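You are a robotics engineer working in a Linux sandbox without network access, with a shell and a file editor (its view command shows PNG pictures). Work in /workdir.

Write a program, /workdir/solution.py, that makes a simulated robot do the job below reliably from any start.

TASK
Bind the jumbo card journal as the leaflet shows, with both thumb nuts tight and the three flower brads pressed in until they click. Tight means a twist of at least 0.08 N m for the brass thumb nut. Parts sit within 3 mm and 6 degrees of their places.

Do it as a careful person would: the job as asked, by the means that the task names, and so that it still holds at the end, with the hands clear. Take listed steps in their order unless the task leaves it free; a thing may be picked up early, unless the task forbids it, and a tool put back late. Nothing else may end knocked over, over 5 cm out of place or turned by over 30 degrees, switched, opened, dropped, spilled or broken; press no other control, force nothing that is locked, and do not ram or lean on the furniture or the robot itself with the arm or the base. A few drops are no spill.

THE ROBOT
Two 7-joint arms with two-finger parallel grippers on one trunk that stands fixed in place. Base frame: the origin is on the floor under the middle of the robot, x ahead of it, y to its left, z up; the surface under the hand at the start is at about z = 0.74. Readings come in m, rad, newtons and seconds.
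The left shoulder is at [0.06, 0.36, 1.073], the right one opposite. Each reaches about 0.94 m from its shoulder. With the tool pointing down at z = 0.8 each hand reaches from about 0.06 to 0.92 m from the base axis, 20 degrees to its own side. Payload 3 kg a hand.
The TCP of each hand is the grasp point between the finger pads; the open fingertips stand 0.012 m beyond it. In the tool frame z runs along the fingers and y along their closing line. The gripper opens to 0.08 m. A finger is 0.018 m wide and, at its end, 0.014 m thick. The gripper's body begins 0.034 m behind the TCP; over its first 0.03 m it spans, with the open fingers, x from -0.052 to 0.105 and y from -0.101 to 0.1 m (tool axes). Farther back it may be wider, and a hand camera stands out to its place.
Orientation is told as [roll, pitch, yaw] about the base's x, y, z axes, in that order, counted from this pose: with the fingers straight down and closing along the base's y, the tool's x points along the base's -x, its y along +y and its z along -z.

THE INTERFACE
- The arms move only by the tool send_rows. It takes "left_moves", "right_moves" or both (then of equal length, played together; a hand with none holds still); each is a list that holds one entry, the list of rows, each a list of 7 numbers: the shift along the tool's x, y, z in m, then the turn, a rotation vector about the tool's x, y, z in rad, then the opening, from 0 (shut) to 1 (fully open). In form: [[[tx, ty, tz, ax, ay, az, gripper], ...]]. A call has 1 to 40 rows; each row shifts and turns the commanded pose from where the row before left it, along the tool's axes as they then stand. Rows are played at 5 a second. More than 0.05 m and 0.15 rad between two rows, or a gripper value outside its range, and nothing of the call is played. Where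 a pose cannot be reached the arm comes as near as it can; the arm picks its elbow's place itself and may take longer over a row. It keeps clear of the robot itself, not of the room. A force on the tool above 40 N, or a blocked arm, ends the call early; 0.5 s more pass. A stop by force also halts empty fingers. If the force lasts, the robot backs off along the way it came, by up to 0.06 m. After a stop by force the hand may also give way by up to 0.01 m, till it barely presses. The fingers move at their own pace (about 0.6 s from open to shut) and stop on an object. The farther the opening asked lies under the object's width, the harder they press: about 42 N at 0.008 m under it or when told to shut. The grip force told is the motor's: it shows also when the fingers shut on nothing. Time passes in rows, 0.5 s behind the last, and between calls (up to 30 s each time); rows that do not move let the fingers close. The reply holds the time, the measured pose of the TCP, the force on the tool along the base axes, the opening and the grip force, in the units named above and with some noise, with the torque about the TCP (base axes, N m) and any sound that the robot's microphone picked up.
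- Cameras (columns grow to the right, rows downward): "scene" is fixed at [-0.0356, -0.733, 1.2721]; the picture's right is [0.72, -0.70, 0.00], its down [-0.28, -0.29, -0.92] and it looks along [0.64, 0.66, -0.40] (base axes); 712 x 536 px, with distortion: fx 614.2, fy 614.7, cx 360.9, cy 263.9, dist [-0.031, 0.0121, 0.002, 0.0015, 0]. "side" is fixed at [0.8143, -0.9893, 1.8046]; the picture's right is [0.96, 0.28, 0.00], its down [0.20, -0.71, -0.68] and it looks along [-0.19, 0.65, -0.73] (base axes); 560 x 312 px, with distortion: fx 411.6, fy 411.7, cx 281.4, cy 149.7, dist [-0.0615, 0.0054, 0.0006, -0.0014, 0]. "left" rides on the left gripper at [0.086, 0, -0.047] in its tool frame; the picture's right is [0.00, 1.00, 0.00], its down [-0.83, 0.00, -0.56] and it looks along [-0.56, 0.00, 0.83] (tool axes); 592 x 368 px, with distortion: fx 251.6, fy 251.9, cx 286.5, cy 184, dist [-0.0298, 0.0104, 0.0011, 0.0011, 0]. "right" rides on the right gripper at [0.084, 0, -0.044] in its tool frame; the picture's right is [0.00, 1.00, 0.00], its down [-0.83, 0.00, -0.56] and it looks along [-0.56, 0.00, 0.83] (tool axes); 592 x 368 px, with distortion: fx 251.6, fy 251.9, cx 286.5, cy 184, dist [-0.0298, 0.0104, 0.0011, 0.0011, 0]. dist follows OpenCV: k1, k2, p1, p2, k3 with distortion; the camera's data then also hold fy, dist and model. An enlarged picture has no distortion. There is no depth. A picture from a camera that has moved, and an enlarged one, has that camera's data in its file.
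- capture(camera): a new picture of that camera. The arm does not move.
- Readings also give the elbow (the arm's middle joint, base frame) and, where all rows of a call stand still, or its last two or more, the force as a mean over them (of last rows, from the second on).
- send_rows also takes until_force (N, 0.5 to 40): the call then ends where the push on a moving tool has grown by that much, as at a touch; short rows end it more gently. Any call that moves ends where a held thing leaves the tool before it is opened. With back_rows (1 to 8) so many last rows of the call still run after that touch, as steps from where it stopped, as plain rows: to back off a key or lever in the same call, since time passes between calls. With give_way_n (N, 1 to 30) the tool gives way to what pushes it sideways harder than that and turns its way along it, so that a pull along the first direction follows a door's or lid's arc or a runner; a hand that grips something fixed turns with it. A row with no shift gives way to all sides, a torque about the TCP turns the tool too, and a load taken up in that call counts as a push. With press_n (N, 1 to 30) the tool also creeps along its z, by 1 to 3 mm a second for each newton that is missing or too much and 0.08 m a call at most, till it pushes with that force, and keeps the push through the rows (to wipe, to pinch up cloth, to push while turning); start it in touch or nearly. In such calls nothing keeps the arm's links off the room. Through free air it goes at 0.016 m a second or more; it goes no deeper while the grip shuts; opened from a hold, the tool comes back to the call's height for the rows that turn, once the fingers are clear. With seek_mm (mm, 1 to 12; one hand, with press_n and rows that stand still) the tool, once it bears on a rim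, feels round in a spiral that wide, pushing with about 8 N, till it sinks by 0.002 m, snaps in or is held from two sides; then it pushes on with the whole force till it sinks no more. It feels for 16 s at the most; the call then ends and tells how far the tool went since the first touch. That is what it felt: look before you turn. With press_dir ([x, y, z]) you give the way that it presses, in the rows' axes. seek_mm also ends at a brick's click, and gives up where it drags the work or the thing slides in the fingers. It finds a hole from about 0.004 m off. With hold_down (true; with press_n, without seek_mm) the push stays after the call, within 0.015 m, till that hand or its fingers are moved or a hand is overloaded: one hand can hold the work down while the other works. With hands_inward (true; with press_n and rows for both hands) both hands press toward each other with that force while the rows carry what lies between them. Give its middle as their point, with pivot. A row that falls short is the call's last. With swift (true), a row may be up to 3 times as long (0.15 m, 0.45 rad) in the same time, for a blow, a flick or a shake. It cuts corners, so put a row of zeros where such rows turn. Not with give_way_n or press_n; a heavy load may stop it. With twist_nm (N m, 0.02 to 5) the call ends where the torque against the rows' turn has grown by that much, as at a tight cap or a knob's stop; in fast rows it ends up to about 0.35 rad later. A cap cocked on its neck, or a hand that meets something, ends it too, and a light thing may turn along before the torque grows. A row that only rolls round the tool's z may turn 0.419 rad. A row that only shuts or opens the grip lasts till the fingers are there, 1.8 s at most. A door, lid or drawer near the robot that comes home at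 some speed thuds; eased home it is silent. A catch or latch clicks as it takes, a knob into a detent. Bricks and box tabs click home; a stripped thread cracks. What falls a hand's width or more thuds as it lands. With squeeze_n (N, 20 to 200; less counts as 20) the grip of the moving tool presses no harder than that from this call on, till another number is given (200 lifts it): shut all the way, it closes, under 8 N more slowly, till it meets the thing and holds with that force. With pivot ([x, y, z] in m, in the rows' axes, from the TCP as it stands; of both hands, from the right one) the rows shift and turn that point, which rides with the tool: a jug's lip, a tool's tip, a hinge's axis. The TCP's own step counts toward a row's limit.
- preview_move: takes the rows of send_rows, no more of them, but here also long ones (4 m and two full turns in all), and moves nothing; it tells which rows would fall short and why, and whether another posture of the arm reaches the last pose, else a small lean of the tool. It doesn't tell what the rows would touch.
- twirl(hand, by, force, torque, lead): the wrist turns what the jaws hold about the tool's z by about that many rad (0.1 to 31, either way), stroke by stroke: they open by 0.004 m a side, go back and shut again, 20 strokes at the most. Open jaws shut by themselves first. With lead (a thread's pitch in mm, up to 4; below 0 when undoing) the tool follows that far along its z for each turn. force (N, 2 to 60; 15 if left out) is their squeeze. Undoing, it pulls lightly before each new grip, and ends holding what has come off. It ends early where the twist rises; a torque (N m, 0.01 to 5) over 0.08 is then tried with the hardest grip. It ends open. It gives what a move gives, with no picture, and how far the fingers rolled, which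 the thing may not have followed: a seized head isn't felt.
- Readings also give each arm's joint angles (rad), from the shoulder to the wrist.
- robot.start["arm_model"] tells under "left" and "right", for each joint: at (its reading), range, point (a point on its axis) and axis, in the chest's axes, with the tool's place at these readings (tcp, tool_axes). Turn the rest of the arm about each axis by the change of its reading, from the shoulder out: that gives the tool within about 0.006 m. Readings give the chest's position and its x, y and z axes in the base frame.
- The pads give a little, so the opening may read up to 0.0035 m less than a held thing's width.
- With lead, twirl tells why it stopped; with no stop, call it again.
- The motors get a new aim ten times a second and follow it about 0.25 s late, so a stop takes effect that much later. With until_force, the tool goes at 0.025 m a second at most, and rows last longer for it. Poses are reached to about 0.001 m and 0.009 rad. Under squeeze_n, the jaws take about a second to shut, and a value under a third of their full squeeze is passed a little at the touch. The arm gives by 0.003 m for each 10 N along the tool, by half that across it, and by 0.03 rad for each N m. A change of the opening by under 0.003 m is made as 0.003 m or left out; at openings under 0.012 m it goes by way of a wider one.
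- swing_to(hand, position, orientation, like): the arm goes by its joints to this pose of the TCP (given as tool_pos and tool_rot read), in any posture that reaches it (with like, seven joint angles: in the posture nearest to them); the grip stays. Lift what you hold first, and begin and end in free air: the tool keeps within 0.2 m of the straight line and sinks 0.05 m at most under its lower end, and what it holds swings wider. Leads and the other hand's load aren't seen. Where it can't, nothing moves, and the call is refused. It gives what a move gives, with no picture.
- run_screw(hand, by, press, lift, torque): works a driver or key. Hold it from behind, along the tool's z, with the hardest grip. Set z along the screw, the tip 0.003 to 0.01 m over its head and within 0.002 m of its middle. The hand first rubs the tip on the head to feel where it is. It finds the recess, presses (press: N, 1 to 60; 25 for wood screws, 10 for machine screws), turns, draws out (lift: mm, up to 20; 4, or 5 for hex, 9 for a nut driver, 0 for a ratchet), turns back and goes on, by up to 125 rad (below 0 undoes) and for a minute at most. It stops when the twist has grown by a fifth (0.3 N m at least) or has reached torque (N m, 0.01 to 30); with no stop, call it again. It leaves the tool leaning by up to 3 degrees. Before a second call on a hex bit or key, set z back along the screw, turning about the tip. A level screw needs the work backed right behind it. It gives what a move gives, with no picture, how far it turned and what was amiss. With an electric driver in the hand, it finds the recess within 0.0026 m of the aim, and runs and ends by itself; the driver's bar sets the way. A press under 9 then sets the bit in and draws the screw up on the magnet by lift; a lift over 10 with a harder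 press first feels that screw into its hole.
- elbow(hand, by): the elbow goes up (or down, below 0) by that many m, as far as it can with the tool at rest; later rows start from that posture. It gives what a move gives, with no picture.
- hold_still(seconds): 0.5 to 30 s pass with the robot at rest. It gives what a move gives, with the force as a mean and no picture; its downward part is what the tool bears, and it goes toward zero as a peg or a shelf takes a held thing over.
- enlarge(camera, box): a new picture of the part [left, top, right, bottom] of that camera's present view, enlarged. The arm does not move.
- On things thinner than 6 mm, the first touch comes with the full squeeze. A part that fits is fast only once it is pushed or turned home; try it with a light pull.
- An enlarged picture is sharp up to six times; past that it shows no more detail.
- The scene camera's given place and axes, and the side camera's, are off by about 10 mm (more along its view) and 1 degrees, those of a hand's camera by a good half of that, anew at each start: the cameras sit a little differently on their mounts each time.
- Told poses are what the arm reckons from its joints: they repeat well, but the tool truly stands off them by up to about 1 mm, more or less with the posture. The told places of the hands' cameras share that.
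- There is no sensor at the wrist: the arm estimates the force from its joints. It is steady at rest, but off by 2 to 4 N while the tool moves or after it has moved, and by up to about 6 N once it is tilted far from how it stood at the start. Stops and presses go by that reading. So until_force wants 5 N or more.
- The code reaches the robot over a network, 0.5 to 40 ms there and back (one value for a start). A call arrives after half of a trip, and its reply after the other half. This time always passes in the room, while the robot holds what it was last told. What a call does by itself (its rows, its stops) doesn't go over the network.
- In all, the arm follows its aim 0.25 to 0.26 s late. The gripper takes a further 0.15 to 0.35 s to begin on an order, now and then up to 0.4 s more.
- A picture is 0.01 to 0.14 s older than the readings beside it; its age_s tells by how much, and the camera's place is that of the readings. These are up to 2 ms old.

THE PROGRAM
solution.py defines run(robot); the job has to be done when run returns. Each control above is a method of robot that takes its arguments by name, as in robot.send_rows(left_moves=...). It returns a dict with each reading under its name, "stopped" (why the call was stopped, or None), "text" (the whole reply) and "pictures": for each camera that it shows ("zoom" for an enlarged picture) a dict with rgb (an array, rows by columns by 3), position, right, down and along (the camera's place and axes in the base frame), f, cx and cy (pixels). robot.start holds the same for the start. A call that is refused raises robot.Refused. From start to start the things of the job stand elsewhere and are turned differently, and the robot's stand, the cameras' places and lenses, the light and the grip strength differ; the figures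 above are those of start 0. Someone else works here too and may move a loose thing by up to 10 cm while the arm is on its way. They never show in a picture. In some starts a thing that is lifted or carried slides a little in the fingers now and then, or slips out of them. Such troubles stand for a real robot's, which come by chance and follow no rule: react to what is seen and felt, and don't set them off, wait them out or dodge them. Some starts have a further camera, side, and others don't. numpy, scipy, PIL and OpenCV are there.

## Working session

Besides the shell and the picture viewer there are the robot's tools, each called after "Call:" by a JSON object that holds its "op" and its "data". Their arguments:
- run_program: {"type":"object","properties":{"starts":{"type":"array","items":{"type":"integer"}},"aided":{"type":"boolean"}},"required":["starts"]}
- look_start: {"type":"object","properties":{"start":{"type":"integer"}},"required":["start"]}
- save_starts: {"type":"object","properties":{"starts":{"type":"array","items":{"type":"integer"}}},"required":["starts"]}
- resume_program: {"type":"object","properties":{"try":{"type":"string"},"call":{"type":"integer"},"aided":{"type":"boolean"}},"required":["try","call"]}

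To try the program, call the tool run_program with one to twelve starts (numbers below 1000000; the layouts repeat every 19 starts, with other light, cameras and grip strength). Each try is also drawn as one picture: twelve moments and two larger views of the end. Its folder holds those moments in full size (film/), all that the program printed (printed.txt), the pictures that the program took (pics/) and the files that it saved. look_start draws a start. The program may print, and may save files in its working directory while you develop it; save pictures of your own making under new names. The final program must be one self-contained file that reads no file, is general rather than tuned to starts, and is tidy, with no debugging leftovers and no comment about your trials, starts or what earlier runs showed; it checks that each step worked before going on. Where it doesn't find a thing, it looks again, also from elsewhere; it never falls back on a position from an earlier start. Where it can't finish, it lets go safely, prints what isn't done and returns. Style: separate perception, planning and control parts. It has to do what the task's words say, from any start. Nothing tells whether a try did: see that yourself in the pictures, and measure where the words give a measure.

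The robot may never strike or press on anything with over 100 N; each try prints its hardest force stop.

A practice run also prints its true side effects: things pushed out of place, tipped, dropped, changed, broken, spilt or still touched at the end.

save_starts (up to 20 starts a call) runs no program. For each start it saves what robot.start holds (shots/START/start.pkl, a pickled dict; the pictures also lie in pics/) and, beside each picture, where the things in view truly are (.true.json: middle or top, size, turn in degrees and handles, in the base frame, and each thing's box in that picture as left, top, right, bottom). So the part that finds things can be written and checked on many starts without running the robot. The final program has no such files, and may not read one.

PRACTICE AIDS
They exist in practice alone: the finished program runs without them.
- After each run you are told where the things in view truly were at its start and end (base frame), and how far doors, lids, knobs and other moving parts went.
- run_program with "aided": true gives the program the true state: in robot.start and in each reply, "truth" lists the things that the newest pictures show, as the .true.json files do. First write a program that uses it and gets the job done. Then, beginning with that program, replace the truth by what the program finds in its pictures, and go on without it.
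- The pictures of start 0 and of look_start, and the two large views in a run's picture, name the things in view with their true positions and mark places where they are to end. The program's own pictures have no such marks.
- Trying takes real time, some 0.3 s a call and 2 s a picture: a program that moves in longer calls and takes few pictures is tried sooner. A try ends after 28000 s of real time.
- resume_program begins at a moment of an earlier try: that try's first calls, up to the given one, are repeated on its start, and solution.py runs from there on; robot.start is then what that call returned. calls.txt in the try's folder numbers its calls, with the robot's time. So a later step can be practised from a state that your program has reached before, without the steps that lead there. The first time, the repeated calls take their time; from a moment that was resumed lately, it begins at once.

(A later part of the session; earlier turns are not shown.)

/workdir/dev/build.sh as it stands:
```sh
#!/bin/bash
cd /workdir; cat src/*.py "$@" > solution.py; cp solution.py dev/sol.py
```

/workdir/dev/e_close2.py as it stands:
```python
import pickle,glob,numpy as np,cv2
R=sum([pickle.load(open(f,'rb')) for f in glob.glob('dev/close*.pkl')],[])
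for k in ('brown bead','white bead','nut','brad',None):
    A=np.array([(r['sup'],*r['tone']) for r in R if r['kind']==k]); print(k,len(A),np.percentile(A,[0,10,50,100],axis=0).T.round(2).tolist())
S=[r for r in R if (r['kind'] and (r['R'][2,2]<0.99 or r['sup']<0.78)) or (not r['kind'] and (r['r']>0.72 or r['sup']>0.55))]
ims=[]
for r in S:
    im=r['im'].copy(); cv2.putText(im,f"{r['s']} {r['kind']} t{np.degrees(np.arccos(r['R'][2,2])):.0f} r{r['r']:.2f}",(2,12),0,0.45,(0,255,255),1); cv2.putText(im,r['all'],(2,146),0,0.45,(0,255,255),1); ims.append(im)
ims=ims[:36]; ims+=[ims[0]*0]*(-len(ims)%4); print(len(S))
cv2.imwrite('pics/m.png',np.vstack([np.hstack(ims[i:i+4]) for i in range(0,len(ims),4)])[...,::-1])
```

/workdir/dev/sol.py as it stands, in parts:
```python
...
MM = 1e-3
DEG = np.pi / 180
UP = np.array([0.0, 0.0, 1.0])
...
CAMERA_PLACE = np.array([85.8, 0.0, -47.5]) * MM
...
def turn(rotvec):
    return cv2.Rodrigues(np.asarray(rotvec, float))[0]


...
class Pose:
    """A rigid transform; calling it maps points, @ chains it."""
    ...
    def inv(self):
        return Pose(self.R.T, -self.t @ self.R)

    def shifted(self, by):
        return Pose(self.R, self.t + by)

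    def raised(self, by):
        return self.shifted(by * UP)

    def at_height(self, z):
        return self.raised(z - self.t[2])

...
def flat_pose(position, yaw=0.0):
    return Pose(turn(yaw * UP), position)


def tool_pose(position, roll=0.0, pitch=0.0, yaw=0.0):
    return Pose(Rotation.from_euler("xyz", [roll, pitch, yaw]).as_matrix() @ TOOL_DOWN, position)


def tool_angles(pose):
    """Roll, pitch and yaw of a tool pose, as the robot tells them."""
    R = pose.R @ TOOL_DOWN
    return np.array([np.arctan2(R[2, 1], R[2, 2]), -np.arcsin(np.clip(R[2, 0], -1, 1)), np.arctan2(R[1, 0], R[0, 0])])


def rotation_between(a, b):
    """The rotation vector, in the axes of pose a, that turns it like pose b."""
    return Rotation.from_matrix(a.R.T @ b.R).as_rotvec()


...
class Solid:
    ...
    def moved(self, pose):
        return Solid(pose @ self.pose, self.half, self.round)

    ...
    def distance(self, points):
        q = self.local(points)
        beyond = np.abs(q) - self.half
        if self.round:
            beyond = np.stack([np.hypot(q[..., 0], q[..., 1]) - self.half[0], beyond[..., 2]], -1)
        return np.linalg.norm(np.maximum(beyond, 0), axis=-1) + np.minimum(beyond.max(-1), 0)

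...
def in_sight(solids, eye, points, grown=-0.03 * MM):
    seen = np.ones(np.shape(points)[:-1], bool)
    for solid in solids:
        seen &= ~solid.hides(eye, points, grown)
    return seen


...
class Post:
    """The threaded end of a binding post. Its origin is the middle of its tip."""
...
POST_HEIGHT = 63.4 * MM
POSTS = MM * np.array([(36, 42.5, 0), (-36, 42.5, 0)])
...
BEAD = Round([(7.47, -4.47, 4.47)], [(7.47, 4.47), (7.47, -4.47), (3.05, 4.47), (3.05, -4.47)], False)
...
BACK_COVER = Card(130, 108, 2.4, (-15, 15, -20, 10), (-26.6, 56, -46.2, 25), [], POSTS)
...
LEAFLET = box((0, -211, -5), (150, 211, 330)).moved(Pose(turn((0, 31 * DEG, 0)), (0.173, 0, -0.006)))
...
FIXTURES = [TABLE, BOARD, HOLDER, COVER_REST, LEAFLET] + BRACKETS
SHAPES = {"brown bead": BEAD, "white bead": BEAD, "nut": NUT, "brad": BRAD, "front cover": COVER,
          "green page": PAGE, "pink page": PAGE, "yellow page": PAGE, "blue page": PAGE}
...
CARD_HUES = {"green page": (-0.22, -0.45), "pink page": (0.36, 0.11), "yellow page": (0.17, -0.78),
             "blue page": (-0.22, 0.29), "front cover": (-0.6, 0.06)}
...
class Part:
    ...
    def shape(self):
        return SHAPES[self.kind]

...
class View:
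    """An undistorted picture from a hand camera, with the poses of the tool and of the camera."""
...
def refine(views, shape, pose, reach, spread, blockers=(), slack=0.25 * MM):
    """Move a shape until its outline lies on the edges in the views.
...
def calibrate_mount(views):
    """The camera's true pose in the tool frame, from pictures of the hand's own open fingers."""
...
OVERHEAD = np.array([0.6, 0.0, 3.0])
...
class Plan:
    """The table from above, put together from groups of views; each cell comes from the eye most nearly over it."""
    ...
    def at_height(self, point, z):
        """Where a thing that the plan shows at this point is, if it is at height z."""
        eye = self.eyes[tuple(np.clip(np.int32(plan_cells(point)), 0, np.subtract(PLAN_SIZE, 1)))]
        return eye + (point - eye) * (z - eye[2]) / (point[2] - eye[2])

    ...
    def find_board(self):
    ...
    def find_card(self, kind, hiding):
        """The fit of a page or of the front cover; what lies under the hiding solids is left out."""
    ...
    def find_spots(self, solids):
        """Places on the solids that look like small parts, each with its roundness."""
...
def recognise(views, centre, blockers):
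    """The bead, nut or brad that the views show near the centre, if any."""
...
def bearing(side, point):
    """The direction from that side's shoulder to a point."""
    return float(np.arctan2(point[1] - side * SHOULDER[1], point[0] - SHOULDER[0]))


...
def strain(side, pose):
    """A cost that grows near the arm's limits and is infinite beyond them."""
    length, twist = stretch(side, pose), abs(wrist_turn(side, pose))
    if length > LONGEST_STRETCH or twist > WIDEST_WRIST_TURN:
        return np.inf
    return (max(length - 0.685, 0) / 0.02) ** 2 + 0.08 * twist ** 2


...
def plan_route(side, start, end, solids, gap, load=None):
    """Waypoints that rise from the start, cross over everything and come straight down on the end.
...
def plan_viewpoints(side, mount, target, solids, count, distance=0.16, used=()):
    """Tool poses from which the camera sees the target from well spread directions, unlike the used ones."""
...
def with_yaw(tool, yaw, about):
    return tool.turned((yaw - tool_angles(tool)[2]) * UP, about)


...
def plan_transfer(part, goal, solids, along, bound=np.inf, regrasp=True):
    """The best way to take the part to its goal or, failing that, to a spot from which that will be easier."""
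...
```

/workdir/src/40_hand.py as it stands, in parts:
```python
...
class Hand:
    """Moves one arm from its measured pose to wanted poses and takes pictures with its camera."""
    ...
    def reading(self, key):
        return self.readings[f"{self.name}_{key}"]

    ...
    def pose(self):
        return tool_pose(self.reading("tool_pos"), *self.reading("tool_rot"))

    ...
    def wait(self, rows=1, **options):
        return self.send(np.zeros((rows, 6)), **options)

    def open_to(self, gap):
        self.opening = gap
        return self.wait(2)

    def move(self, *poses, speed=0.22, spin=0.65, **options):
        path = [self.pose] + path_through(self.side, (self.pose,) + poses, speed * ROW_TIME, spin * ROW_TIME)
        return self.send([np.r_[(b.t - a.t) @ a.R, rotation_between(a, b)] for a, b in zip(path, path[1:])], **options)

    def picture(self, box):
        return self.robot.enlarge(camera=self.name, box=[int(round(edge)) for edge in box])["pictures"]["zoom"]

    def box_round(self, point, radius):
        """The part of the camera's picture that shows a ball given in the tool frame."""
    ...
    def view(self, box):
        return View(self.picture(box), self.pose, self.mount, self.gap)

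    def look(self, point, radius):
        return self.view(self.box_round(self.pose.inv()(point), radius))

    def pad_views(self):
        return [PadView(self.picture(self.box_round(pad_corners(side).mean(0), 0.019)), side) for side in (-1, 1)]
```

```bash
cd /workdir
python3 - <<'EOF'
s=open('src/40_hand.py').read()
a=s.index("    def open_to"); b=s.index("    def move(")
s=s[:a]+'''    def settle(self):
        for _ in range(4):
            before = self.pose
            self.wait()
            if np.linalg.norm(self.pose(CAMERA_PLACE) - before(CAMERA_PLACE)) < 0.4 * MM:
                break

    def open_to(self, gap):
        self.opening = gap
        return self.wait(2)

    def shut(self, squeeze):
        self.opening = 0.0
        return self.wait(3, squeeze_n=squeeze)

'''+s[b:]
s=s.replace('''    def pad_views(self):''','''    def look_in_hand(self, point, radius):
        """A view of a point given in the tool frame, with the tool frame as its world."""
        return View(self.picture(self.box_round(point, radius)), Pose(), self.mount, self.gap)

    def pad_views(self):''')
open('src/40_hand.py','w').write(s)
EOF
cat > dev/log.py <<'EOF'
import pickle,time as _time,traceback
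LOGF=None
def L(*a):
    print(*[np.round(x,4).tolist() if isinstance(x,np.ndarray) else round(float(x),3) if isinstance(x,(float,np.floating)) else x for x in a],file=LOGF,flush=True)
def mm(v): return (np.asarray(v)*1e3).round(2)
class Spy:
    def __init__(s,robot):
        global LOGF
        LOGF=open('log.txt','w'); s.r=robot; s.n=0; s.last=robot.start; s.truth=robot.start.get('truth')
    def __getattr__(s,k):
        f=getattr(s.r,k)
        if k in('start','Refused'): return f
        def g(**kw):
            s.n+=1; r=f(**kw)
            if r.get('truth'): s.truth=r['truth']
            if k not in('enlarge','capture','preview_move'):
                extra={q:v for q,v in r.items() if not q.startswith(('left','right','chest')) and q not in('text','pictures','truth','time_s') and v}
                if extra or k!='send_rows': L('   #',s.n,k,{q:v for q,v in kw.items() if 'moves' not in q},'t',r.get('time_s'),extra)
                s.last=r
            return r
        return g
EOF
cat > dev/t_phys.py <<'EOF'
class X:
    def __init__(s,robot):
        s.robot=robot=Spy(robot); s.rd=dict(robot.start); s.H={k:Hand(robot,n,s.rd) for k,n in((1,'left'),(-1,'right'))}; s.parts=[]; s.fixed=[]; s.cur=None
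    def park(s,h): return tool_pose([0.45,h.side*0.5,1.0],0,0,h.side*0.3)
    def solids(s,but=None): return s.fixed+[x for p in s.parts if p is not but for x in p.solids]
    def go(s,h,T,but=None,load=None): return h.move(*plan_route(h.side,h.pose,T,s.solids(but),h.gap,load))
    def use(s,side):
        o=s.H[-side]
        if np.linalg.norm(o.pose.t-s.park(o).t)>0.02: s.go(o,s.park(o))
        return s.H[side]
    def setup(s):
        for h in s.H.values():
            pv=h.pad_views(); h.move(s.park(h)); pv+=h.pad_views(); h.mount=calibrate_mount(pv).pose
        G=[]
        for cx,pitch in ((0.5,0.45),(0.65,0.0)):
            for h in s.H.values():
                T=tool_pose([0,0,0],0,pitch,0); h.move(T.shifted(np.array([cx,h.side*0.22,1.11])-T(CAMERA_PLACE))); h.wait(1)
                G.append([h.view([i*184,j*124,i*184+224,j*124+140]) for j in range(2) for i in range(3)])
        P=Plan(G); s.B=B=P.find_board(); s.jig=jig=B.raised(.0024)
        hide=[LEAFLET.moved(B),BACK_COVER.sheet.moved(jig)]; s.fixed=[x.moved(B) for x in FIXTURES]+[x.moved(jig) for x in BACK_COVER.solids]
        s.parts=[Part(k,P.find_card(k,hide).pose) for k in CARD_HUES]
        S=[(p,r) for p,r in P.find_spots(s.solids()) if in_sight(hide+[q.solids[0] for q in s.parts],OVERHEAD,p-0.03*UP,0.0)][:15]
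        for p,r in sorted(S,key=lambda q:-q[0][1]):
            h=s.use(1 if p[1]>0.05 else -1); V=[]
            for T in plan_viewpoints(h.side,h.mount,p,s.solids(),3): s.go(h,T); h.settle(); V.append(h.look(p,0.026))
            part=recognise(V,p,[b for b in s.solids() if b.distance(p)<0.03]); L('found',p,part and part.kind)
            if part: s.parts.append(part)
        s.done=[]
    def save(s,n):
        pickle.dump(dict(m={k:(h.mount.R,h.mount.t) for k,h in s.H.items()},B=(s.B.R,s.B.t),parts=[(p.kind,p.pose.R,p.pose.t,p in s.done) for p in s.parts]),open(f'state_{n}.pkl','wb')); L('SAVED',n,'call',s.robot.n)
    def load(s,f):
        d=pickle.load(open(f,'rb')); s.B=Pose(*d['B']); s.jig=s.B.raised(.0024); s.fixed=[x.moved(s.B) for x in FIXTURES]+[x.moved(s.jig) for x in BACK_COVER.solids]; s.done=[]
        for k,h in s.H.items(): h.mount=Pose(*d['m'][k])
        for k,R,t,dn in d['parts']:
            s.parts.append(Part(k,Pose(R,t)))
            if dn: s.done.append(s.parts[-1])
    def sight(s,h,place,targets,radius):
        V=[[] for _ in targets]; top=max(t[2] for t in targets); yaw=tool_angles(place)[2]
        for sh in ((0.03,0.045),(0.03,-0.045),(0,0)):
            for back in (0,.01,.02,.03,.04,.06):
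                T=place.shifted(turn(yaw*UP)@np.r_[sh,0]-back*turn(bearing(h.side,place.t)*UP)[:,0]).at_height(max(top+0.035,0.85))
                if strain(h.side,T)<np.inf: break
            s.go(h,T); h.settle()
            for v,t in zip(V,targets): v.append(h.look(t,radius))
        return V
    def posts(s,h,place,idx):
        T=[s.jig(POSTS[i]+POST_HEIGHT*UP) for i in idx]; out=[]
        for t,V in zip(T,s.sight(h,place,[t-0.008*UP for t in T],0.018)):
            f=refine(V,Post(),Pose(t=t),3*MM,[.003]*3+[1e-4]*3,slack=0.1*MM); f=refine(V,Post(),f.pose,1*MM,[.003]*3+[1e-4]*3,slack=0.1*MM); L('  post',mm(f.pose.t),'d',mm(f.pose.t-t),f.support,f.count); out.append(f.pose.t)
        return out
    def inhand(s,h,shape,held):
        V=[h.look_in_hand(held.t,0.016)] if isinstance(shape,Round) else [h.look_in_hand(held(p),0.035) for p in list(POSTS)+[np.zeros(3)]]
        f=refine(V,shape,held,1.5*MM,[.002,.0005,.002,.02,.1,.02],slack=0); d=rotation_between(held,f.pose)
        L('  inhand',mm(f.pose.t),'d',mm(f.pose.t-held.t),'rot',(held.R@d/DEG).round(1),f.support,f.count,'gap',h.gap*1e3,'pic',s.robot.n); return f.pose
    def pick(s,h,m):
        p=m.part; g=m.grasp; h.opening=g.opening; s.go(h,g.tool.raised(0.03)); h.settle()
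        V=[h.look(p.pose.t,0.016 if isinstance(p.shape,Round) else 0.06)]
        f=refine(V,p.shape,p.pose,2.5*MM,[.002,.002,.0004]+[.02]*3,[b for b in s.solids(p) if b.distance(p.pose.t)<0.03],slack=0); d=f.pose.t-p.pose.t; L('  pre',mm(d),f.support,f.count,'pic',s.robot.n)
        T=g.tool.shifted(d); h.move(T.raised(0.004),speed=0.05); h.move(T,until_force=10); L('  at',mm(h.pose.t-T.t),h.reading('contact_force')); h.shut(35); L('  shut',h.gap*1e3,h.reading('gripper_force'),h.reading('contact_force'))
        h.move(T.raised(0.03),speed=0.06)
    def plan(s,kind,goal):
        best=None
        for p in s.parts:
            if p.kind==kind and p not in s.done:
                m=plan_transfer(p,goal,s.solids(p),s.B.R[:,0],best.cost if best else np.inf,False); best=m or best
        L(kind,best.part.pose.t,'LR'[best.grasp.side<0],(tool_angles(best.grasp.tool)/DEG).round(),(tool_angles(best.place)/DEG).round(),'call',s.robot.n,'t',s.rd['time_s']); return best
    def carry(s,h,m,goal,hover):
        p=m.part; yaw=tool_angles(m.place)[2]; load=m.grasp.held(p.shape.points)
        s.go(h,m.place.at_height(0.85),p,load); h.settle(); held=s.inhand(h,p.shape,m.grasp.held)
        T=goal@held.inv()
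        if isinstance(p.shape,Round): T=with_yaw(T,yaw,goal.t)
        for k in range(2): h.move(T.raised(hover),speed=0.06); a=mm(h.pose.t-T.raised(hover).t); h.wait(); L('  hover',a,mm(h.pose.t-T.raised(hover).t),(rotation_between(h.pose,T)*1e3).round(1))
        return T
    def F(s,h): return np.array(h.reading('contact_force'))
    def bead(s,kind,i,level):
        z=max(level+0.0045,POST_HEIGHT-0.032); m=s.plan(kind,s.jig@Pose(t=POSTS[i]+z*UP)); h=s.use(m.grasp.side); h.opening=0.06
        tip,=s.posts(h,m.place,[i]); s.pick(h,m); goal=Pose(t=tip+(z-POST_HEIGHT+0.0005)*UP)
        T=s.carry(h,m,goal,POST_HEIGHT-z+0.0075); f0=s.F(h); r=h.move(T,until_force=10); L('  down',mm(h.pose.t-T.t),s.F(h)-f0)
        h.open_to(0.024); h.move(h.pose.at_height(0.85),speed=0.1); m.part.pose=Pose(t=tip+(level+0.0045-POST_HEIGHT)*UP); s.done.append(m.part)
        f=refine([h.look(m.part.pose.t,0.02)],BEAD,m.part.pose,2*MM,[.0004,.0004,.003]+[.03]*3,slack=0); L('  seat',mm(f.pose.t-m.part.pose.t),f.support,'pic',s.robot.n)
    def card(s,kind,level):
        m=s.plan(kind,s.jig.raised(level)); h=s.use(m.grasp.side); h.opening=0.08; a,b=s.posts(h,m.place,[0,1]); s.pick(h,m)
        goal=flat_pose((a+b)/2,np.arctan2(*(a-b)[1::-1]))@Pose(t=-POSTS.mean(0)+(level-POST_HEIGHT)*UP)
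        T=s.carry(h,m,goal,POST_HEIGHT-level+0.006); f0=s.F(h); r=h.move(T,until_force=10); L('  down',mm(h.pose.t-T.t),s.F(h)-f0)
        r=h.move(T.raised(-0.0015),until_force=10,speed=.005); L('  down2',mm(h.pose.t-T.t),s.F(h)-f0)
        h.open_to(m.grasp.width+0.01); h.move(h.pose.at_height(0.87),speed=0.1); m.part.pose=goal; s.done.append(m.part)
        f=refine([h.look(goal.t,0.08)],m.part.shape,goal,2*MM,[.001,.001,.003]+[.03]*3,slack=0); L('  seat',mm(f.pose.t-goal.t),f.pose.axis,f.support,'pic',s.robot.n)
EOF
cat > dev/t_run1.py <<'EOF'
def run(robot):
    s=X(robot); s.setup(); s.save(0); level=0
    try:
        for n,(b,c) in enumerate((('brown','green page'),('white','pink page'),('brown','yellow page'),('white','blue page'),('brown','front cover'))):
            for i in (0,1): s.bead(b+' bead',i,level)
            level+=0.009+SHAPES[c].foot; s.card(c,level); s.save(n+1)
    except Exception: L(traceback.format_exc())
EOF
dev/build.sh dev/log.py dev/t_phys.py dev/t_run1.py
```

```text
(no output)
```

Call:
{"op": "run_program", "data": {"starts": [0], "aided": true}}

```text
start 0: the program ran to its end; ended at 692 s after 669 calls; force stops 0; side effects: none; picture: runs/011_start0/film.png
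truly, at the start (base frame, m): brown spacer bead middle [0.685, -0.13, 0.754], turned -90.0 degrees; brown spacer bead middle [0.57, -0.091, 0.754], turned -130.0 degrees; green fern page middle [0.549, 0.11, 0.753], turned -78.0 degrees; white spacer bead middle [0.685, -0.214, 0.754], turned -90.0 degrees; white spacer bead middle [0.605, -0.029, 0.754], turned -178.0 degrees; pink aster page middle [0.787, 0.25, 0.755], turned -90.0 degrees; brown spacer bead middle [0.871, -0.413, 0.744], turned 63.0 degrees; brown spacer bead middle [0.523, -0.102, 0.744], turned 71.0 degrees; yellow daisy page middle [0.572, 0.282, 0.755], turned 83.0 degrees; white spacer bead middle [0.685, -0.172, 0.754], turned -90.0 degrees; white spacer bead middle [0.467, -0.059, 0.744], turned -45.0 degrees; blue finch page middle [0.787, 0.115, 0.755], turned -90.0 degrees; brown spacer bead middle [0.464, -0.167, 0.744], turned 93.0 degrees; brown spacer bead middle [0.487, -0.24, 0.744], turned 51.0 degrees; front cover middle [0.787, -0.18, 0.764], turned -90.0 degrees; brass thumb nut middle [0.813, -0.364, 0.757], turned 95.0 degrees
truly, at the end (base frame, m): brown spacer bead middle [0.751, 0.012, 0.799], turned -133.0 degrees; brown spacer bead middle [0.75, 0.012, 0.757], turned -68.0 degrees; green fern page middle [0.714, -0.031, 0.767], turned -90.0 degrees; white spacer bead middle [0.75, 0.012, 0.788], turned -83.0 degrees; white spacer bead middle [0.679, 0.013, 0.767], turned 143.0 degrees; pink aster page middle [0.714, -0.03, 0.777], turned -90.0 degrees; brown spacer bead middle [0.679, 0.013, 0.799], turned 79.0 degrees; yellow daisy page middle [0.715, -0.031, 0.787], turned -90.0 degrees; white spacer bead middle [0.679, 0.012, 0.788], turned -124.0 degrees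; blue finch page middle [0.714, -0.03, 0.798], turned -90.0 degrees; front cover middle [0.715, -0.03, 0.809], turned -90.0 degrees; brass thumb nut middle [0.813, -0.364, 0.757], turned 95.0 degrees; brass thumb nut middle [0.7, -0.369, 0.757], turned -79.0 degrees; flower brad middle [0.56, -0.345, 0.746], turned 174.0 degrees; flower brad middle [0.587, -0.184, 0.756], turned 139.0 degrees; flower brad middle [0.543, -0.148, 0.746], turned 82.0 degrees
```

```bash
cd /workdir && ls src dev runs && wc -l src/*.py dev/t_phys.py dev/t_run1.py dev/log.py && cat runs/011_start0/log.txt | head -300
```

```text
dev:
base0.py
base1.py
build.sh
cal0.py
cal1.pkl
cal1.py
cal2.pkl
cal2.py
close0.pkl
close1.pkl
close13.pkl
close15.pkl
close17.pkl
close3.pkl
close4.pkl
close5.pkl
close6.pkl
close7.pkl
close8.pkl
close9.pkl
dimfit.py
dimfit2.py
e_close.py
e_close2.py
e_plan.py
e_survey.py
log.py
mont.py
orb.py
ortho.py
pad.pkl
padfit.py
sol.py
t_close.py
t_orbit.py
t_phys.py
t_run1.py
t_survey.py

runs:
002_start0
003_start0
004_start0
005_start0
005_start1
005_start5
005_start6
005_start7
005_start9
006_start10
006_start13
006_start4
006_start9
007_start0
007_start1
007_start2
007_start3
007_start4
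007_start5
007_start6
007_start7
007_start8
007_start9
008_start10
008_start11
008_start12
008_start13
008_start14
008_start15
008_start16
008_start17
008_start18
009_start1
009_start6
009_start9
010_start0
010_start1
010_start13
010_start15
010_start17
010_start3
010_start4
010_start5
010_start6
010_start7
010_start8
010_start9
011_start0

src:
00_head.py
10_geometry.py
15_kit.py
20_views.py
22_survey.py
24_parts.py
30_paths.py
32_grasps.py
40_hand.py
   33 src/00_head.py
  200 src/10_geometry.py
  146 src/15_kit.py
  178 src/20_views.py
  168 src/22_survey.py
   92 src/24_parts.py
  114 src/30_paths.py
  152 src/32_grasps.py
   91 src/40_hand.py
   87 dev/t_phys.py
    7 dev/t_run1.py
   21 dev/log.py
 1289 total
found [0.6055, -0.0286, 0.757] white bead
found [0.4666, -0.0578, 0.747] white bead
found [0.57, -0.0908, 0.757] brown bead
found [0.5233, -0.1024, 0.747] brown bead
found [0.6854, -0.1283, 0.757] brown bead
found [0.5436, -0.147, 0.747] brad
found [0.4646, -0.1693, 0.747] brown bead
found [0.6854, -0.1727, 0.757] white bead
found [0.5888, -0.1835, 0.757] brad
found [0.6854, -0.2141, 0.757] white bead
found [0.4869, -0.2413, 0.747] brown bead
found [0.5558, -0.3467, 0.747] brad
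found [0.8146, -0.367, 0.757] nut
found [0.6982, -0.3739, 0.757] nut
found [0.8721, -0.4146, 0.747] brown bead
SAVED 0 call 191
brown bead [0.5701, -0.0909, 0.7543] L [0.0, -0.0, -90.0] [0.0, -0.0, -27.0] call 191 t 157.3
  post [750.96, 12.63, 816.13] d [-0.04, 0.13, 0.33] 0.929 216
  pre [-0.2, -0.67, 0.13] 0.999 86 pic 207
  at [0.58, 0.29, 0.78] [1.1, 0.0, -0.4]
  shut 14.1 30.9 [-0.7, -0.3, -1.8]
  inhand [0.03, 0.07, 9.53] d [0.03, 0.07, 0.53] rot [-0.0, 0.5, 0.0] 0.961 58 gap 14.1 pic 214
  hover [0.65, -0.01, 0.14] [0.65, 0.09, 0.14] [2.1, -2.8, 2.0]
  hover [-0.05, -0.81, 0.14] [0.05, -0.71, 0.04] [2.1, -2.8, 2.0]
  down [-0.45, -0.01, -0.26] [-0.1, -1.6, -1.4]
  seat [-0.11, -0.23, 0.74] 0.882 pic 222
brown bead [0.487, -0.2406, 0.7444] R [-0.0, -0.0, 60.0] [-0.0, 0.0, 31.0] call 222 t 197.3
  post [678.44, 12.05, 816.05] d [-0.56, -0.45, 0.25] 0.907 216
  pre [0.01, 0.2, -0.26] 0.977 86 pic 237
  at [0.42, 0.35, 0.0] [0.4, 1.3, -0.3]
  shut 13.8 32.4 [-1.1, -1.0, 0.0]
  inhand [-0.7, -0.01, 8.88] d [-0.7, -0.01, -0.12] rot [0.3, 0.2, -0.0] 1.0 57 gap 13.8 pic 245
  hover [-0.55, 1.04, 0.08] [-0.55, 1.14, -0.02] [0.2, 7.2, 1.3]
  hover [-0.35, -0.36, 0.28] [-0.25, -0.56, -0.52] [-0.8, -1.8, 1.3]
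  down [0.15, -0.16, 0.28] [0.6, 0.9, 0.8]
  seat [0.06, -0.14, -0.72] 0.912 pic 253
green page [0.5505, 0.1096, 0.7495] L [6.0, -0.0, -78.0] [0.0, 1.0, -90.0] call 253 t 239.1
  post [750.65, 11.92, 815.59] d [-0.35, -0.58, -0.21] 0.914 216
  post [678.52, 12.05, 816.29] d [-0.48, -0.45, 0.49] 0.943 216
  pre [-0.6, 0.34, 0.5] 0.958 168 pic 272
  at [-0.21, 0.21, -0.06] [-1.1, -0.7, 0.1]
  shut 29.1 31.9 [-0.7, -1.5, 0.2]
  inhand [2.93, -0.04, 13.31] d [0.03, -0.04, -0.0] rot [0.0, -0.4, -0.1] 0.815 232 gap 29.1 pic 282
  hover [-0.33, 0.03, -0.06] [-0.33, 0.13, -0.26] [1.8, 4.9, 1.2]
  hover [-0.23, 0.23, 0.14] [-0.03, 0.23, 0.44] [2.1, -8.1, -7.8]
  down [-0.03, -0.37, 0.24] [-0.3, -0.4, 1.5]
  down2 [-0.03, -0.27, 0.14] [-1.5, -0.1, 4.8]
  seat [-0.47, -0.4, 0.22] [0.0055, -0.0012, 1.0] 0.937 pic 291
SAVED 1 call 291
white bead [0.4668, -0.0587, 0.7444] L [0.0, -0.0, -105.0] [0.0, -0.0, -27.0] call 291 t 278.0
  post [750.64, 12.03, 815.83] d [-0.36, -0.47, 0.03] 0.922 216
  pre [-0.28, -0.29, -0.04] 0.992 86 pic 304
  at [-0.27, 0.1, 0.05] [-0.3, -0.5, 0.1]
  shut 13.4 30.0 [0.0, 0.1, -0.1]
  inhand [-0.91, 0.04, 8.89] d [-0.91, 0.04, -0.11] rot [0.3, -4.0, 0.0] 0.976 56 gap 13.4 pic 311
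  hover [0.39, 0.3, -0.36] [0.49, 0.2, -0.06] [2.2, 1.5, 2.0]
  hover [0.49, 0.2, -0.06] [0.49, 0.2, -0.06] [2.2, 1.5, 2.0]
  down [-0.31, 0.5, 0.04] [2.5, 1.1, 2.9]
  seat [0.16, 0.12, 0.85] 0.922 pic 319
white bead [0.6052, -0.029, 0.7544] R [-0.0, -0.0, 75.0] [-0.0, 0.0, 31.0] call 319 t 311.0
  post [678.43, 11.8, 815.71] d [-0.57, -0.7, -0.09] 0.929 216
  pre [-0.02, -0.03, 0.02] 1.0 86 pic 333
  at [-0.21, -0.34, -0.35] [-3.5, -1.0, 1.1]
  shut 13.4 29.4 [-3.4, -1.0, 0.9]
  inhand [-0.46, 0.02, 8.7] d [-0.46, 0.02, -0.3] rot [0.1, 0.5, -0.0] 0.982 56 gap 13.4 pic 340
  hover [-0.21, 0.0, 0.5] [-0.21, 0.0, 0.6] [2.4, -1.0, -2.7]
  hover [-0.41, -0.1, -0.4] [-0.41, -0.1, -0.4] [-5.6, 1.0, -2.7]
   # 345 send_rows {'until_force': 10} t 344.1 {'stopped': "stopped in row 1 (right hand): the force on the tool changed by as much as was asked; the commanded pose now lies on the row's line, as far along as the tool got", 'stopped in row 1 (right hand)': "the force on the tool changed by as much as was asked; the commanded pose now lies on the row's line, as far along as the tool got"}
  down [0.79, -0.2, 23.2] [1.4, -0.3, 1.7]
  seat [0.11, -0.23, -0.48] 0.231 pic 348
pink page [0.7874, 0.2506, 0.7513] L [0.0, -0.0, -90.0] [0.0, -0.0, -90.0] call 348 t 346.8
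  post [750.55, 12.12, 816.05] d [-0.45, -0.38, 0.25] 0.935 216
  post [678.55, 12.01, 816.81] d [-0.45, -0.49, 1.01] 0.59 216
  pre [-0.45, -0.57, 0.47] 0.787 169 pic 366
  at [0.21, 0.29, 0.26] [-0.7, -1.6, 0.4]
  shut 29.1 31.6 [-0.2, 0.6, -0.9]
  inhand [5.02, -0.05, 13.75] d [-0.02, -0.05, -0.15] rot [0.3, -0.3, -0.2] 0.776 232 gap 29.1 pic 376
  hover [0.4, -0.0, 0.1] [0.3, -0.1, -0.0] [-1.5, -0.0, -4.7]
  hover [0.3, -0.1, -0.0] [0.3, -0.1, -0.0] [-1.4, -1.0, 4.3]
  down [0.1, 0.2, -0.4] [-1.2, 2.3, -1.5]
  down2 [0.2, 0.2, -0.7] [1.1, 4.1, 1.3]
  seat [0.04, 0.02, -0.26] [0.0016, -0.0021, 1.0] 0.842 pic 385
SAVED 2 call 385
brown bead [0.5232, -0.1025, 0.7442] L [0.0, -0.0, -90.0] [-0.0, -0.0, -27.0] call 385 t 384.8
  post [750.6, 12.22, 816.05] d [-0.4, -0.28, 0.25] 0.93 216
  pre [0.03, -0.4, 0.08] 1.0 86 pic 397
  at [0.38, -0.45, -0.14] [-1.0, -0.8, 0.2]
  shut 13.4 32.5 [-1.0, -0.8, 0.1]
  inhand [-0.08, 0.04, 8.99] d [-0.08, 0.04, -0.76] rot [0.1, 0.1, -0.0] 0.983 54 gap 13.4 pic 404
  hover [0.93, -1.02, 0.56] [0.73, -0.82, 0.16] [-0.2, 0.4, 2.0]
  hover [-0.67, 0.38, -0.14] [-0.57, 0.38, -0.04] [-0.2, 0.4, 2.0]
  down [-0.27, 0.48, -0.44] [-2.3, -2.1, -1.8]
  seat [0.15, 0.38, -0.77] 0.912 pic 412
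brown bead [0.4644, -0.1676, 0.7442] R [-0.0, -0.0, 75.0] [-0.0, 0.0, 31.0] call 412 t 417.7
  post [678.33, 11.86, 816.1] d [-0.67, -0.64, 0.3] 0.934 216
  pre [0.14, 0.48, -0.09] 1.0 86 pic 427
  at [0.14, 0.27, -0.04] [0.3, -2.9, 1.8]
  shut 13.4 32.1 [0.5, -2.9, 1.6]
  inhand [0.28, 0.02, 9.54] d [0.28, 0.02, -0.21] rot [0.2, 0.6, -0.0] 0.982 56 gap 13.4 pic 434
  hover [0.58, 0.08, 0.26] [0.58, 0.18, 0.46] [-2.7, -0.3, 4.3]
  hover [-0.02, -0.42, -0.34] [-0.02, -0.42, -0.44] [-2.7, -0.3, -4.7]
  down [0.58, 0.58, -0.14] [1.5, 0.6, 1.0]
  seat [0.51, -0.33, -0.08] 0.848 pic 442
yellow page [0.5726, 0.2818, 0.751] L [-0.0, -0.0, 83.0] [0.0, -0.0, -90.0] call 442 t 455.6
  post [750.8, 11.95, 816.14] d [-0.2, -0.55, 0.34] 0.924 216
  post [678.53, 11.78, 815.74] d [-0.47, -0.72, -0.06] 0.947 216
  pre [-0.37, 0.17, 0.42] 0.906 171 pic 460
  at [0.14, 0.12, -0.05] [-0.9, 0.5, 0.3]
  shut 29.1 32.0 [-0.9, 0.5, 0.3]
  inhand [5.39, -0.05, 13.76] d [0.37, -0.05, -0.17] rot [-0.1, -0.2, -0.0] 0.884 233 gap 29.1 pic 470
  hover [-0.15, 0.2, 0.59] [-0.15, 0.3, 0.49] [7.1, 3.4, 4.7]
  hover [0.95, -0.2, -0.21] [1.05, -0.3, -0.21] [-1.9, -6.6, -3.3]
  down [-0.95, -0.1, 0.59] [1.2, 1.3, 2.1]
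  down2 [0.65, -0.2, -0.41] [0.6, 1.4, 3.9]
  seat [0.57, -0.53, -0.11] [-0.0022, -0.0005, 1.0] 0.899 pic 479
SAVED 3 call 479
white bead [0.6849, -0.2143, 0.7546] R [-0.0, -7.0, 15.0] [-0.0, -7.0, 28.0] call 479 t 499.3
  post [750.4, 11.71, 815.98] d [-0.6, -0.79, 0.18] 0.861 216
  pre [0.1, -0.0, -0.02] 1.0 86 pic 493
  at [0.0, 0.03, -0.36] [0.4, -1.4, 2.0]
  shut 13.4 34.9 [-0.2, -1.5, -0.6]
  inhand [0.77, 0.01, 9.04] d [0.77, 0.01, 0.04] rot [0.3, 0.6, -0.0] 1.0 54 gap 13.4 pic 501
  hover [0.22, 0.62, -0.24] [0.12, 0.52, -0.24] [-4.7, -2.2, -0.4]
  hover [-0.78, -0.38, 0.16] [-0.78, -0.28, -0.04] [7.3, 2.8, -0.4]
  down [0.22, -0.28, 0.36] [-0.7, 2.0, 1.0]
  seat [0.23, -0.48, 0.09] 0.912 pic 509
white bead [0.685, -0.1723, 0.7545] R [-0.0, -0.0, 60.0] [0.0, 0.0, 31.0] call 509 t 535.8
  post [678.48, 11.89, 815.64] d [-0.52, -0.61, -0.16] 0.939 216
  pre [0.02, 0.37, 0.02] 1.0 86 pic 523
  at [0.32, 0.5, 0.08] [1.1, 0.9, -0.9]
  shut 13.4 35.5 [0.7, 0.7, -1.1]
  inhand [0.29, 0.03, 9.61] d [0.29, 0.03, 0.61] rot [0.1, 0.9, 0.0] 0.944 54 gap 13.4 pic 531
  hover [-0.26, 0.26, 0.25] [-0.26, 0.26, 0.15] [0.7, -1.1, -3.7]
  hover [-0.26, 0.26, 0.15] [-0.26, 0.26, 0.15] [0.7, -1.1, -3.7]
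  down [0.84, -0.14, 0.25] [0.6, -0.3, -0.2]
  seat [0.49, -0.56, 0.86] 0.926 pic 539
blue page [0.7878, 0.1152, 0.751] L [-0.0, -0.0, -90.0] [0.0, 0.0, -90.0] call 539 t 564.3
  post [750.36, 12.0, 816.3] d [-0.64, -0.5, 0.5] 0.819 216
  post [678.4, 11.82, 816.24] d [-0.6, -0.68, 0.44] 0.877 216
  pre [-0.6, -0.1, 0.38] 0.865 170 pic 557
  at [-0.23, 0.35, 0.19] [0.7, 0.1, 0.5]
  shut 29.1 32.5 [0.4, -0.4, 0.2]
  inhand [5.0, -0.06, 13.45] d [-0.0, -0.06, -0.51] rot [-0.3, 0.0, -0.4] 0.871 232 gap 29.1 pic 567
  hover [0.31, 0.19, 0.18] [0.31, 0.19, 0.08] [5.9, 0.2, 2.5]
  hover [-0.39, -0.81, 0.08] [-0.29, -0.71, -0.02] [-0.1, -4.8, 2.5]
  down [0.11, 0.29, -0.42] [0.4, -0.2, 2.0]
  down2 [0.51, 0.19, -0.72] [0.3, -0.4, 4.5]
  seat [0.22, -0.12, -0.2] [-0.0029, 0.0024, 1.0] 0.883 pic 576
SAVED 4 call 576
brown bead [0.6852, -0.1301, 0.7541] R [-0.0, -7.0, 60.0] [-0.0, -7.0, 28.0] call 576 t 599.3
  post [750.52, 11.72, 815.75] d [-0.48, -0.78, -0.05] 0.754 216
  pre [-0.13, 0.57, -0.0] 0.988 86 pic 590
  at [-0.47, 0.07, 0.28] [-1.8, -1.4, -0.8]
  shut 13.4 36.1 [-0.7, -1.8, -0.5]
  inhand [-0.29, 0.01, 9.24] d [-0.29, 0.01, -0.51] rot [-0.1, -0.4, 0.0] 0.99 54 gap 13.4 pic 597
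  hover [0.05, 0.51, -0.2] [0.15, 0.51, 0.1] [-2.1, 3.0, 2.6]
  hover [-0.45, -0.19, 0.4] [-0.65, -0.19, 0.0] [-2.1, 3.0, 2.6]
  down [-0.15, 0.21, 0.4] [-1.6, 0.3, 0.1]
  seat [0.37, -0.35, 0.2] 0.919 pic 605
brown bead [0.8712, -0.4132, 0.744] R [0.0, -14.0, -15.0] [0.0, -14.0, 31.0] call 605 t 633.4
  post [678.34, 11.7, 815.83] d [-0.66, -0.8, 0.03] 0.784 216
  pre [0.22, -0.12, -0.09] 1.0 86 pic 620
  at [-0.32, 0.64, -0.32] [-1.5, -1.2, 3.1]
  shut 13.8 32.2 [-1.4, -1.1, 0.7]
  inhand [3.76, -0.0, 9.29] d [-0.24, -0.0, -0.46] rot [0.1, 0.4, -0.0] 1.0 54 gap 13.8 pic 627
  hover [0.56, 0.09, -0.16] [0.36, 0.09, -0.16] [0.1, -1.1, -2.6]
  hover [0.46, 0.19, -0.06] [0.36, 0.19, -0.06] [0.1, -1.1, -2.6]
  down [-0.04, 0.19, 0.54] [1.2, 1.4, -0.4]
  seat [0.05, 0.26, 0.11] 0.932 pic 635
front cover [0.7878, -0.1805, 0.7596] R [0.0, 0.0, 0.0] [-0.0, 0.0, 0.0] call 635 t 663.8
  post [750.49, 11.8, 816.14] d [-0.51, -0.7, 0.34] 0.592 216
  post [678.47, 11.85, 815.76] d [-0.53, -0.65, -0.04] 0.7 216
  pre [-0.9, 0.26, 0.68] 0.896 183 pic 651
  at [-0.12, 0.25, -0.34] [-1.2, 0.3, -0.9]
  shut 39.0 32.3 [-1.0, -0.4, 0.3]
  inhand [0.05, 8.02, 13.1] d [0.08, 0.02, -0.85] rot [0.2, 0.5, 0.1] 0.904 270 gap 39.0 pic 660
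  hover [0.11, 0.65, 0.39] [0.11, 0.55, 0.29] [-0.2, -4.7, -1.7]
  hover [-0.49, -0.35, -0.61] [-0.59, -0.55, -0.61] [-0.2, 8.3, -2.7]
  down [0.31, 0.25, 0.09] [-0.1, 1.3, -2.8]
  down2 [0.21, -0.05, -0.31] [0.7, 0.8, 0.0]
  seat [-0.04, 0.01, -0.55] [-0.0022, 0.0105, 0.9999] 0.804 pic 669
SAVED 5 call 669
```

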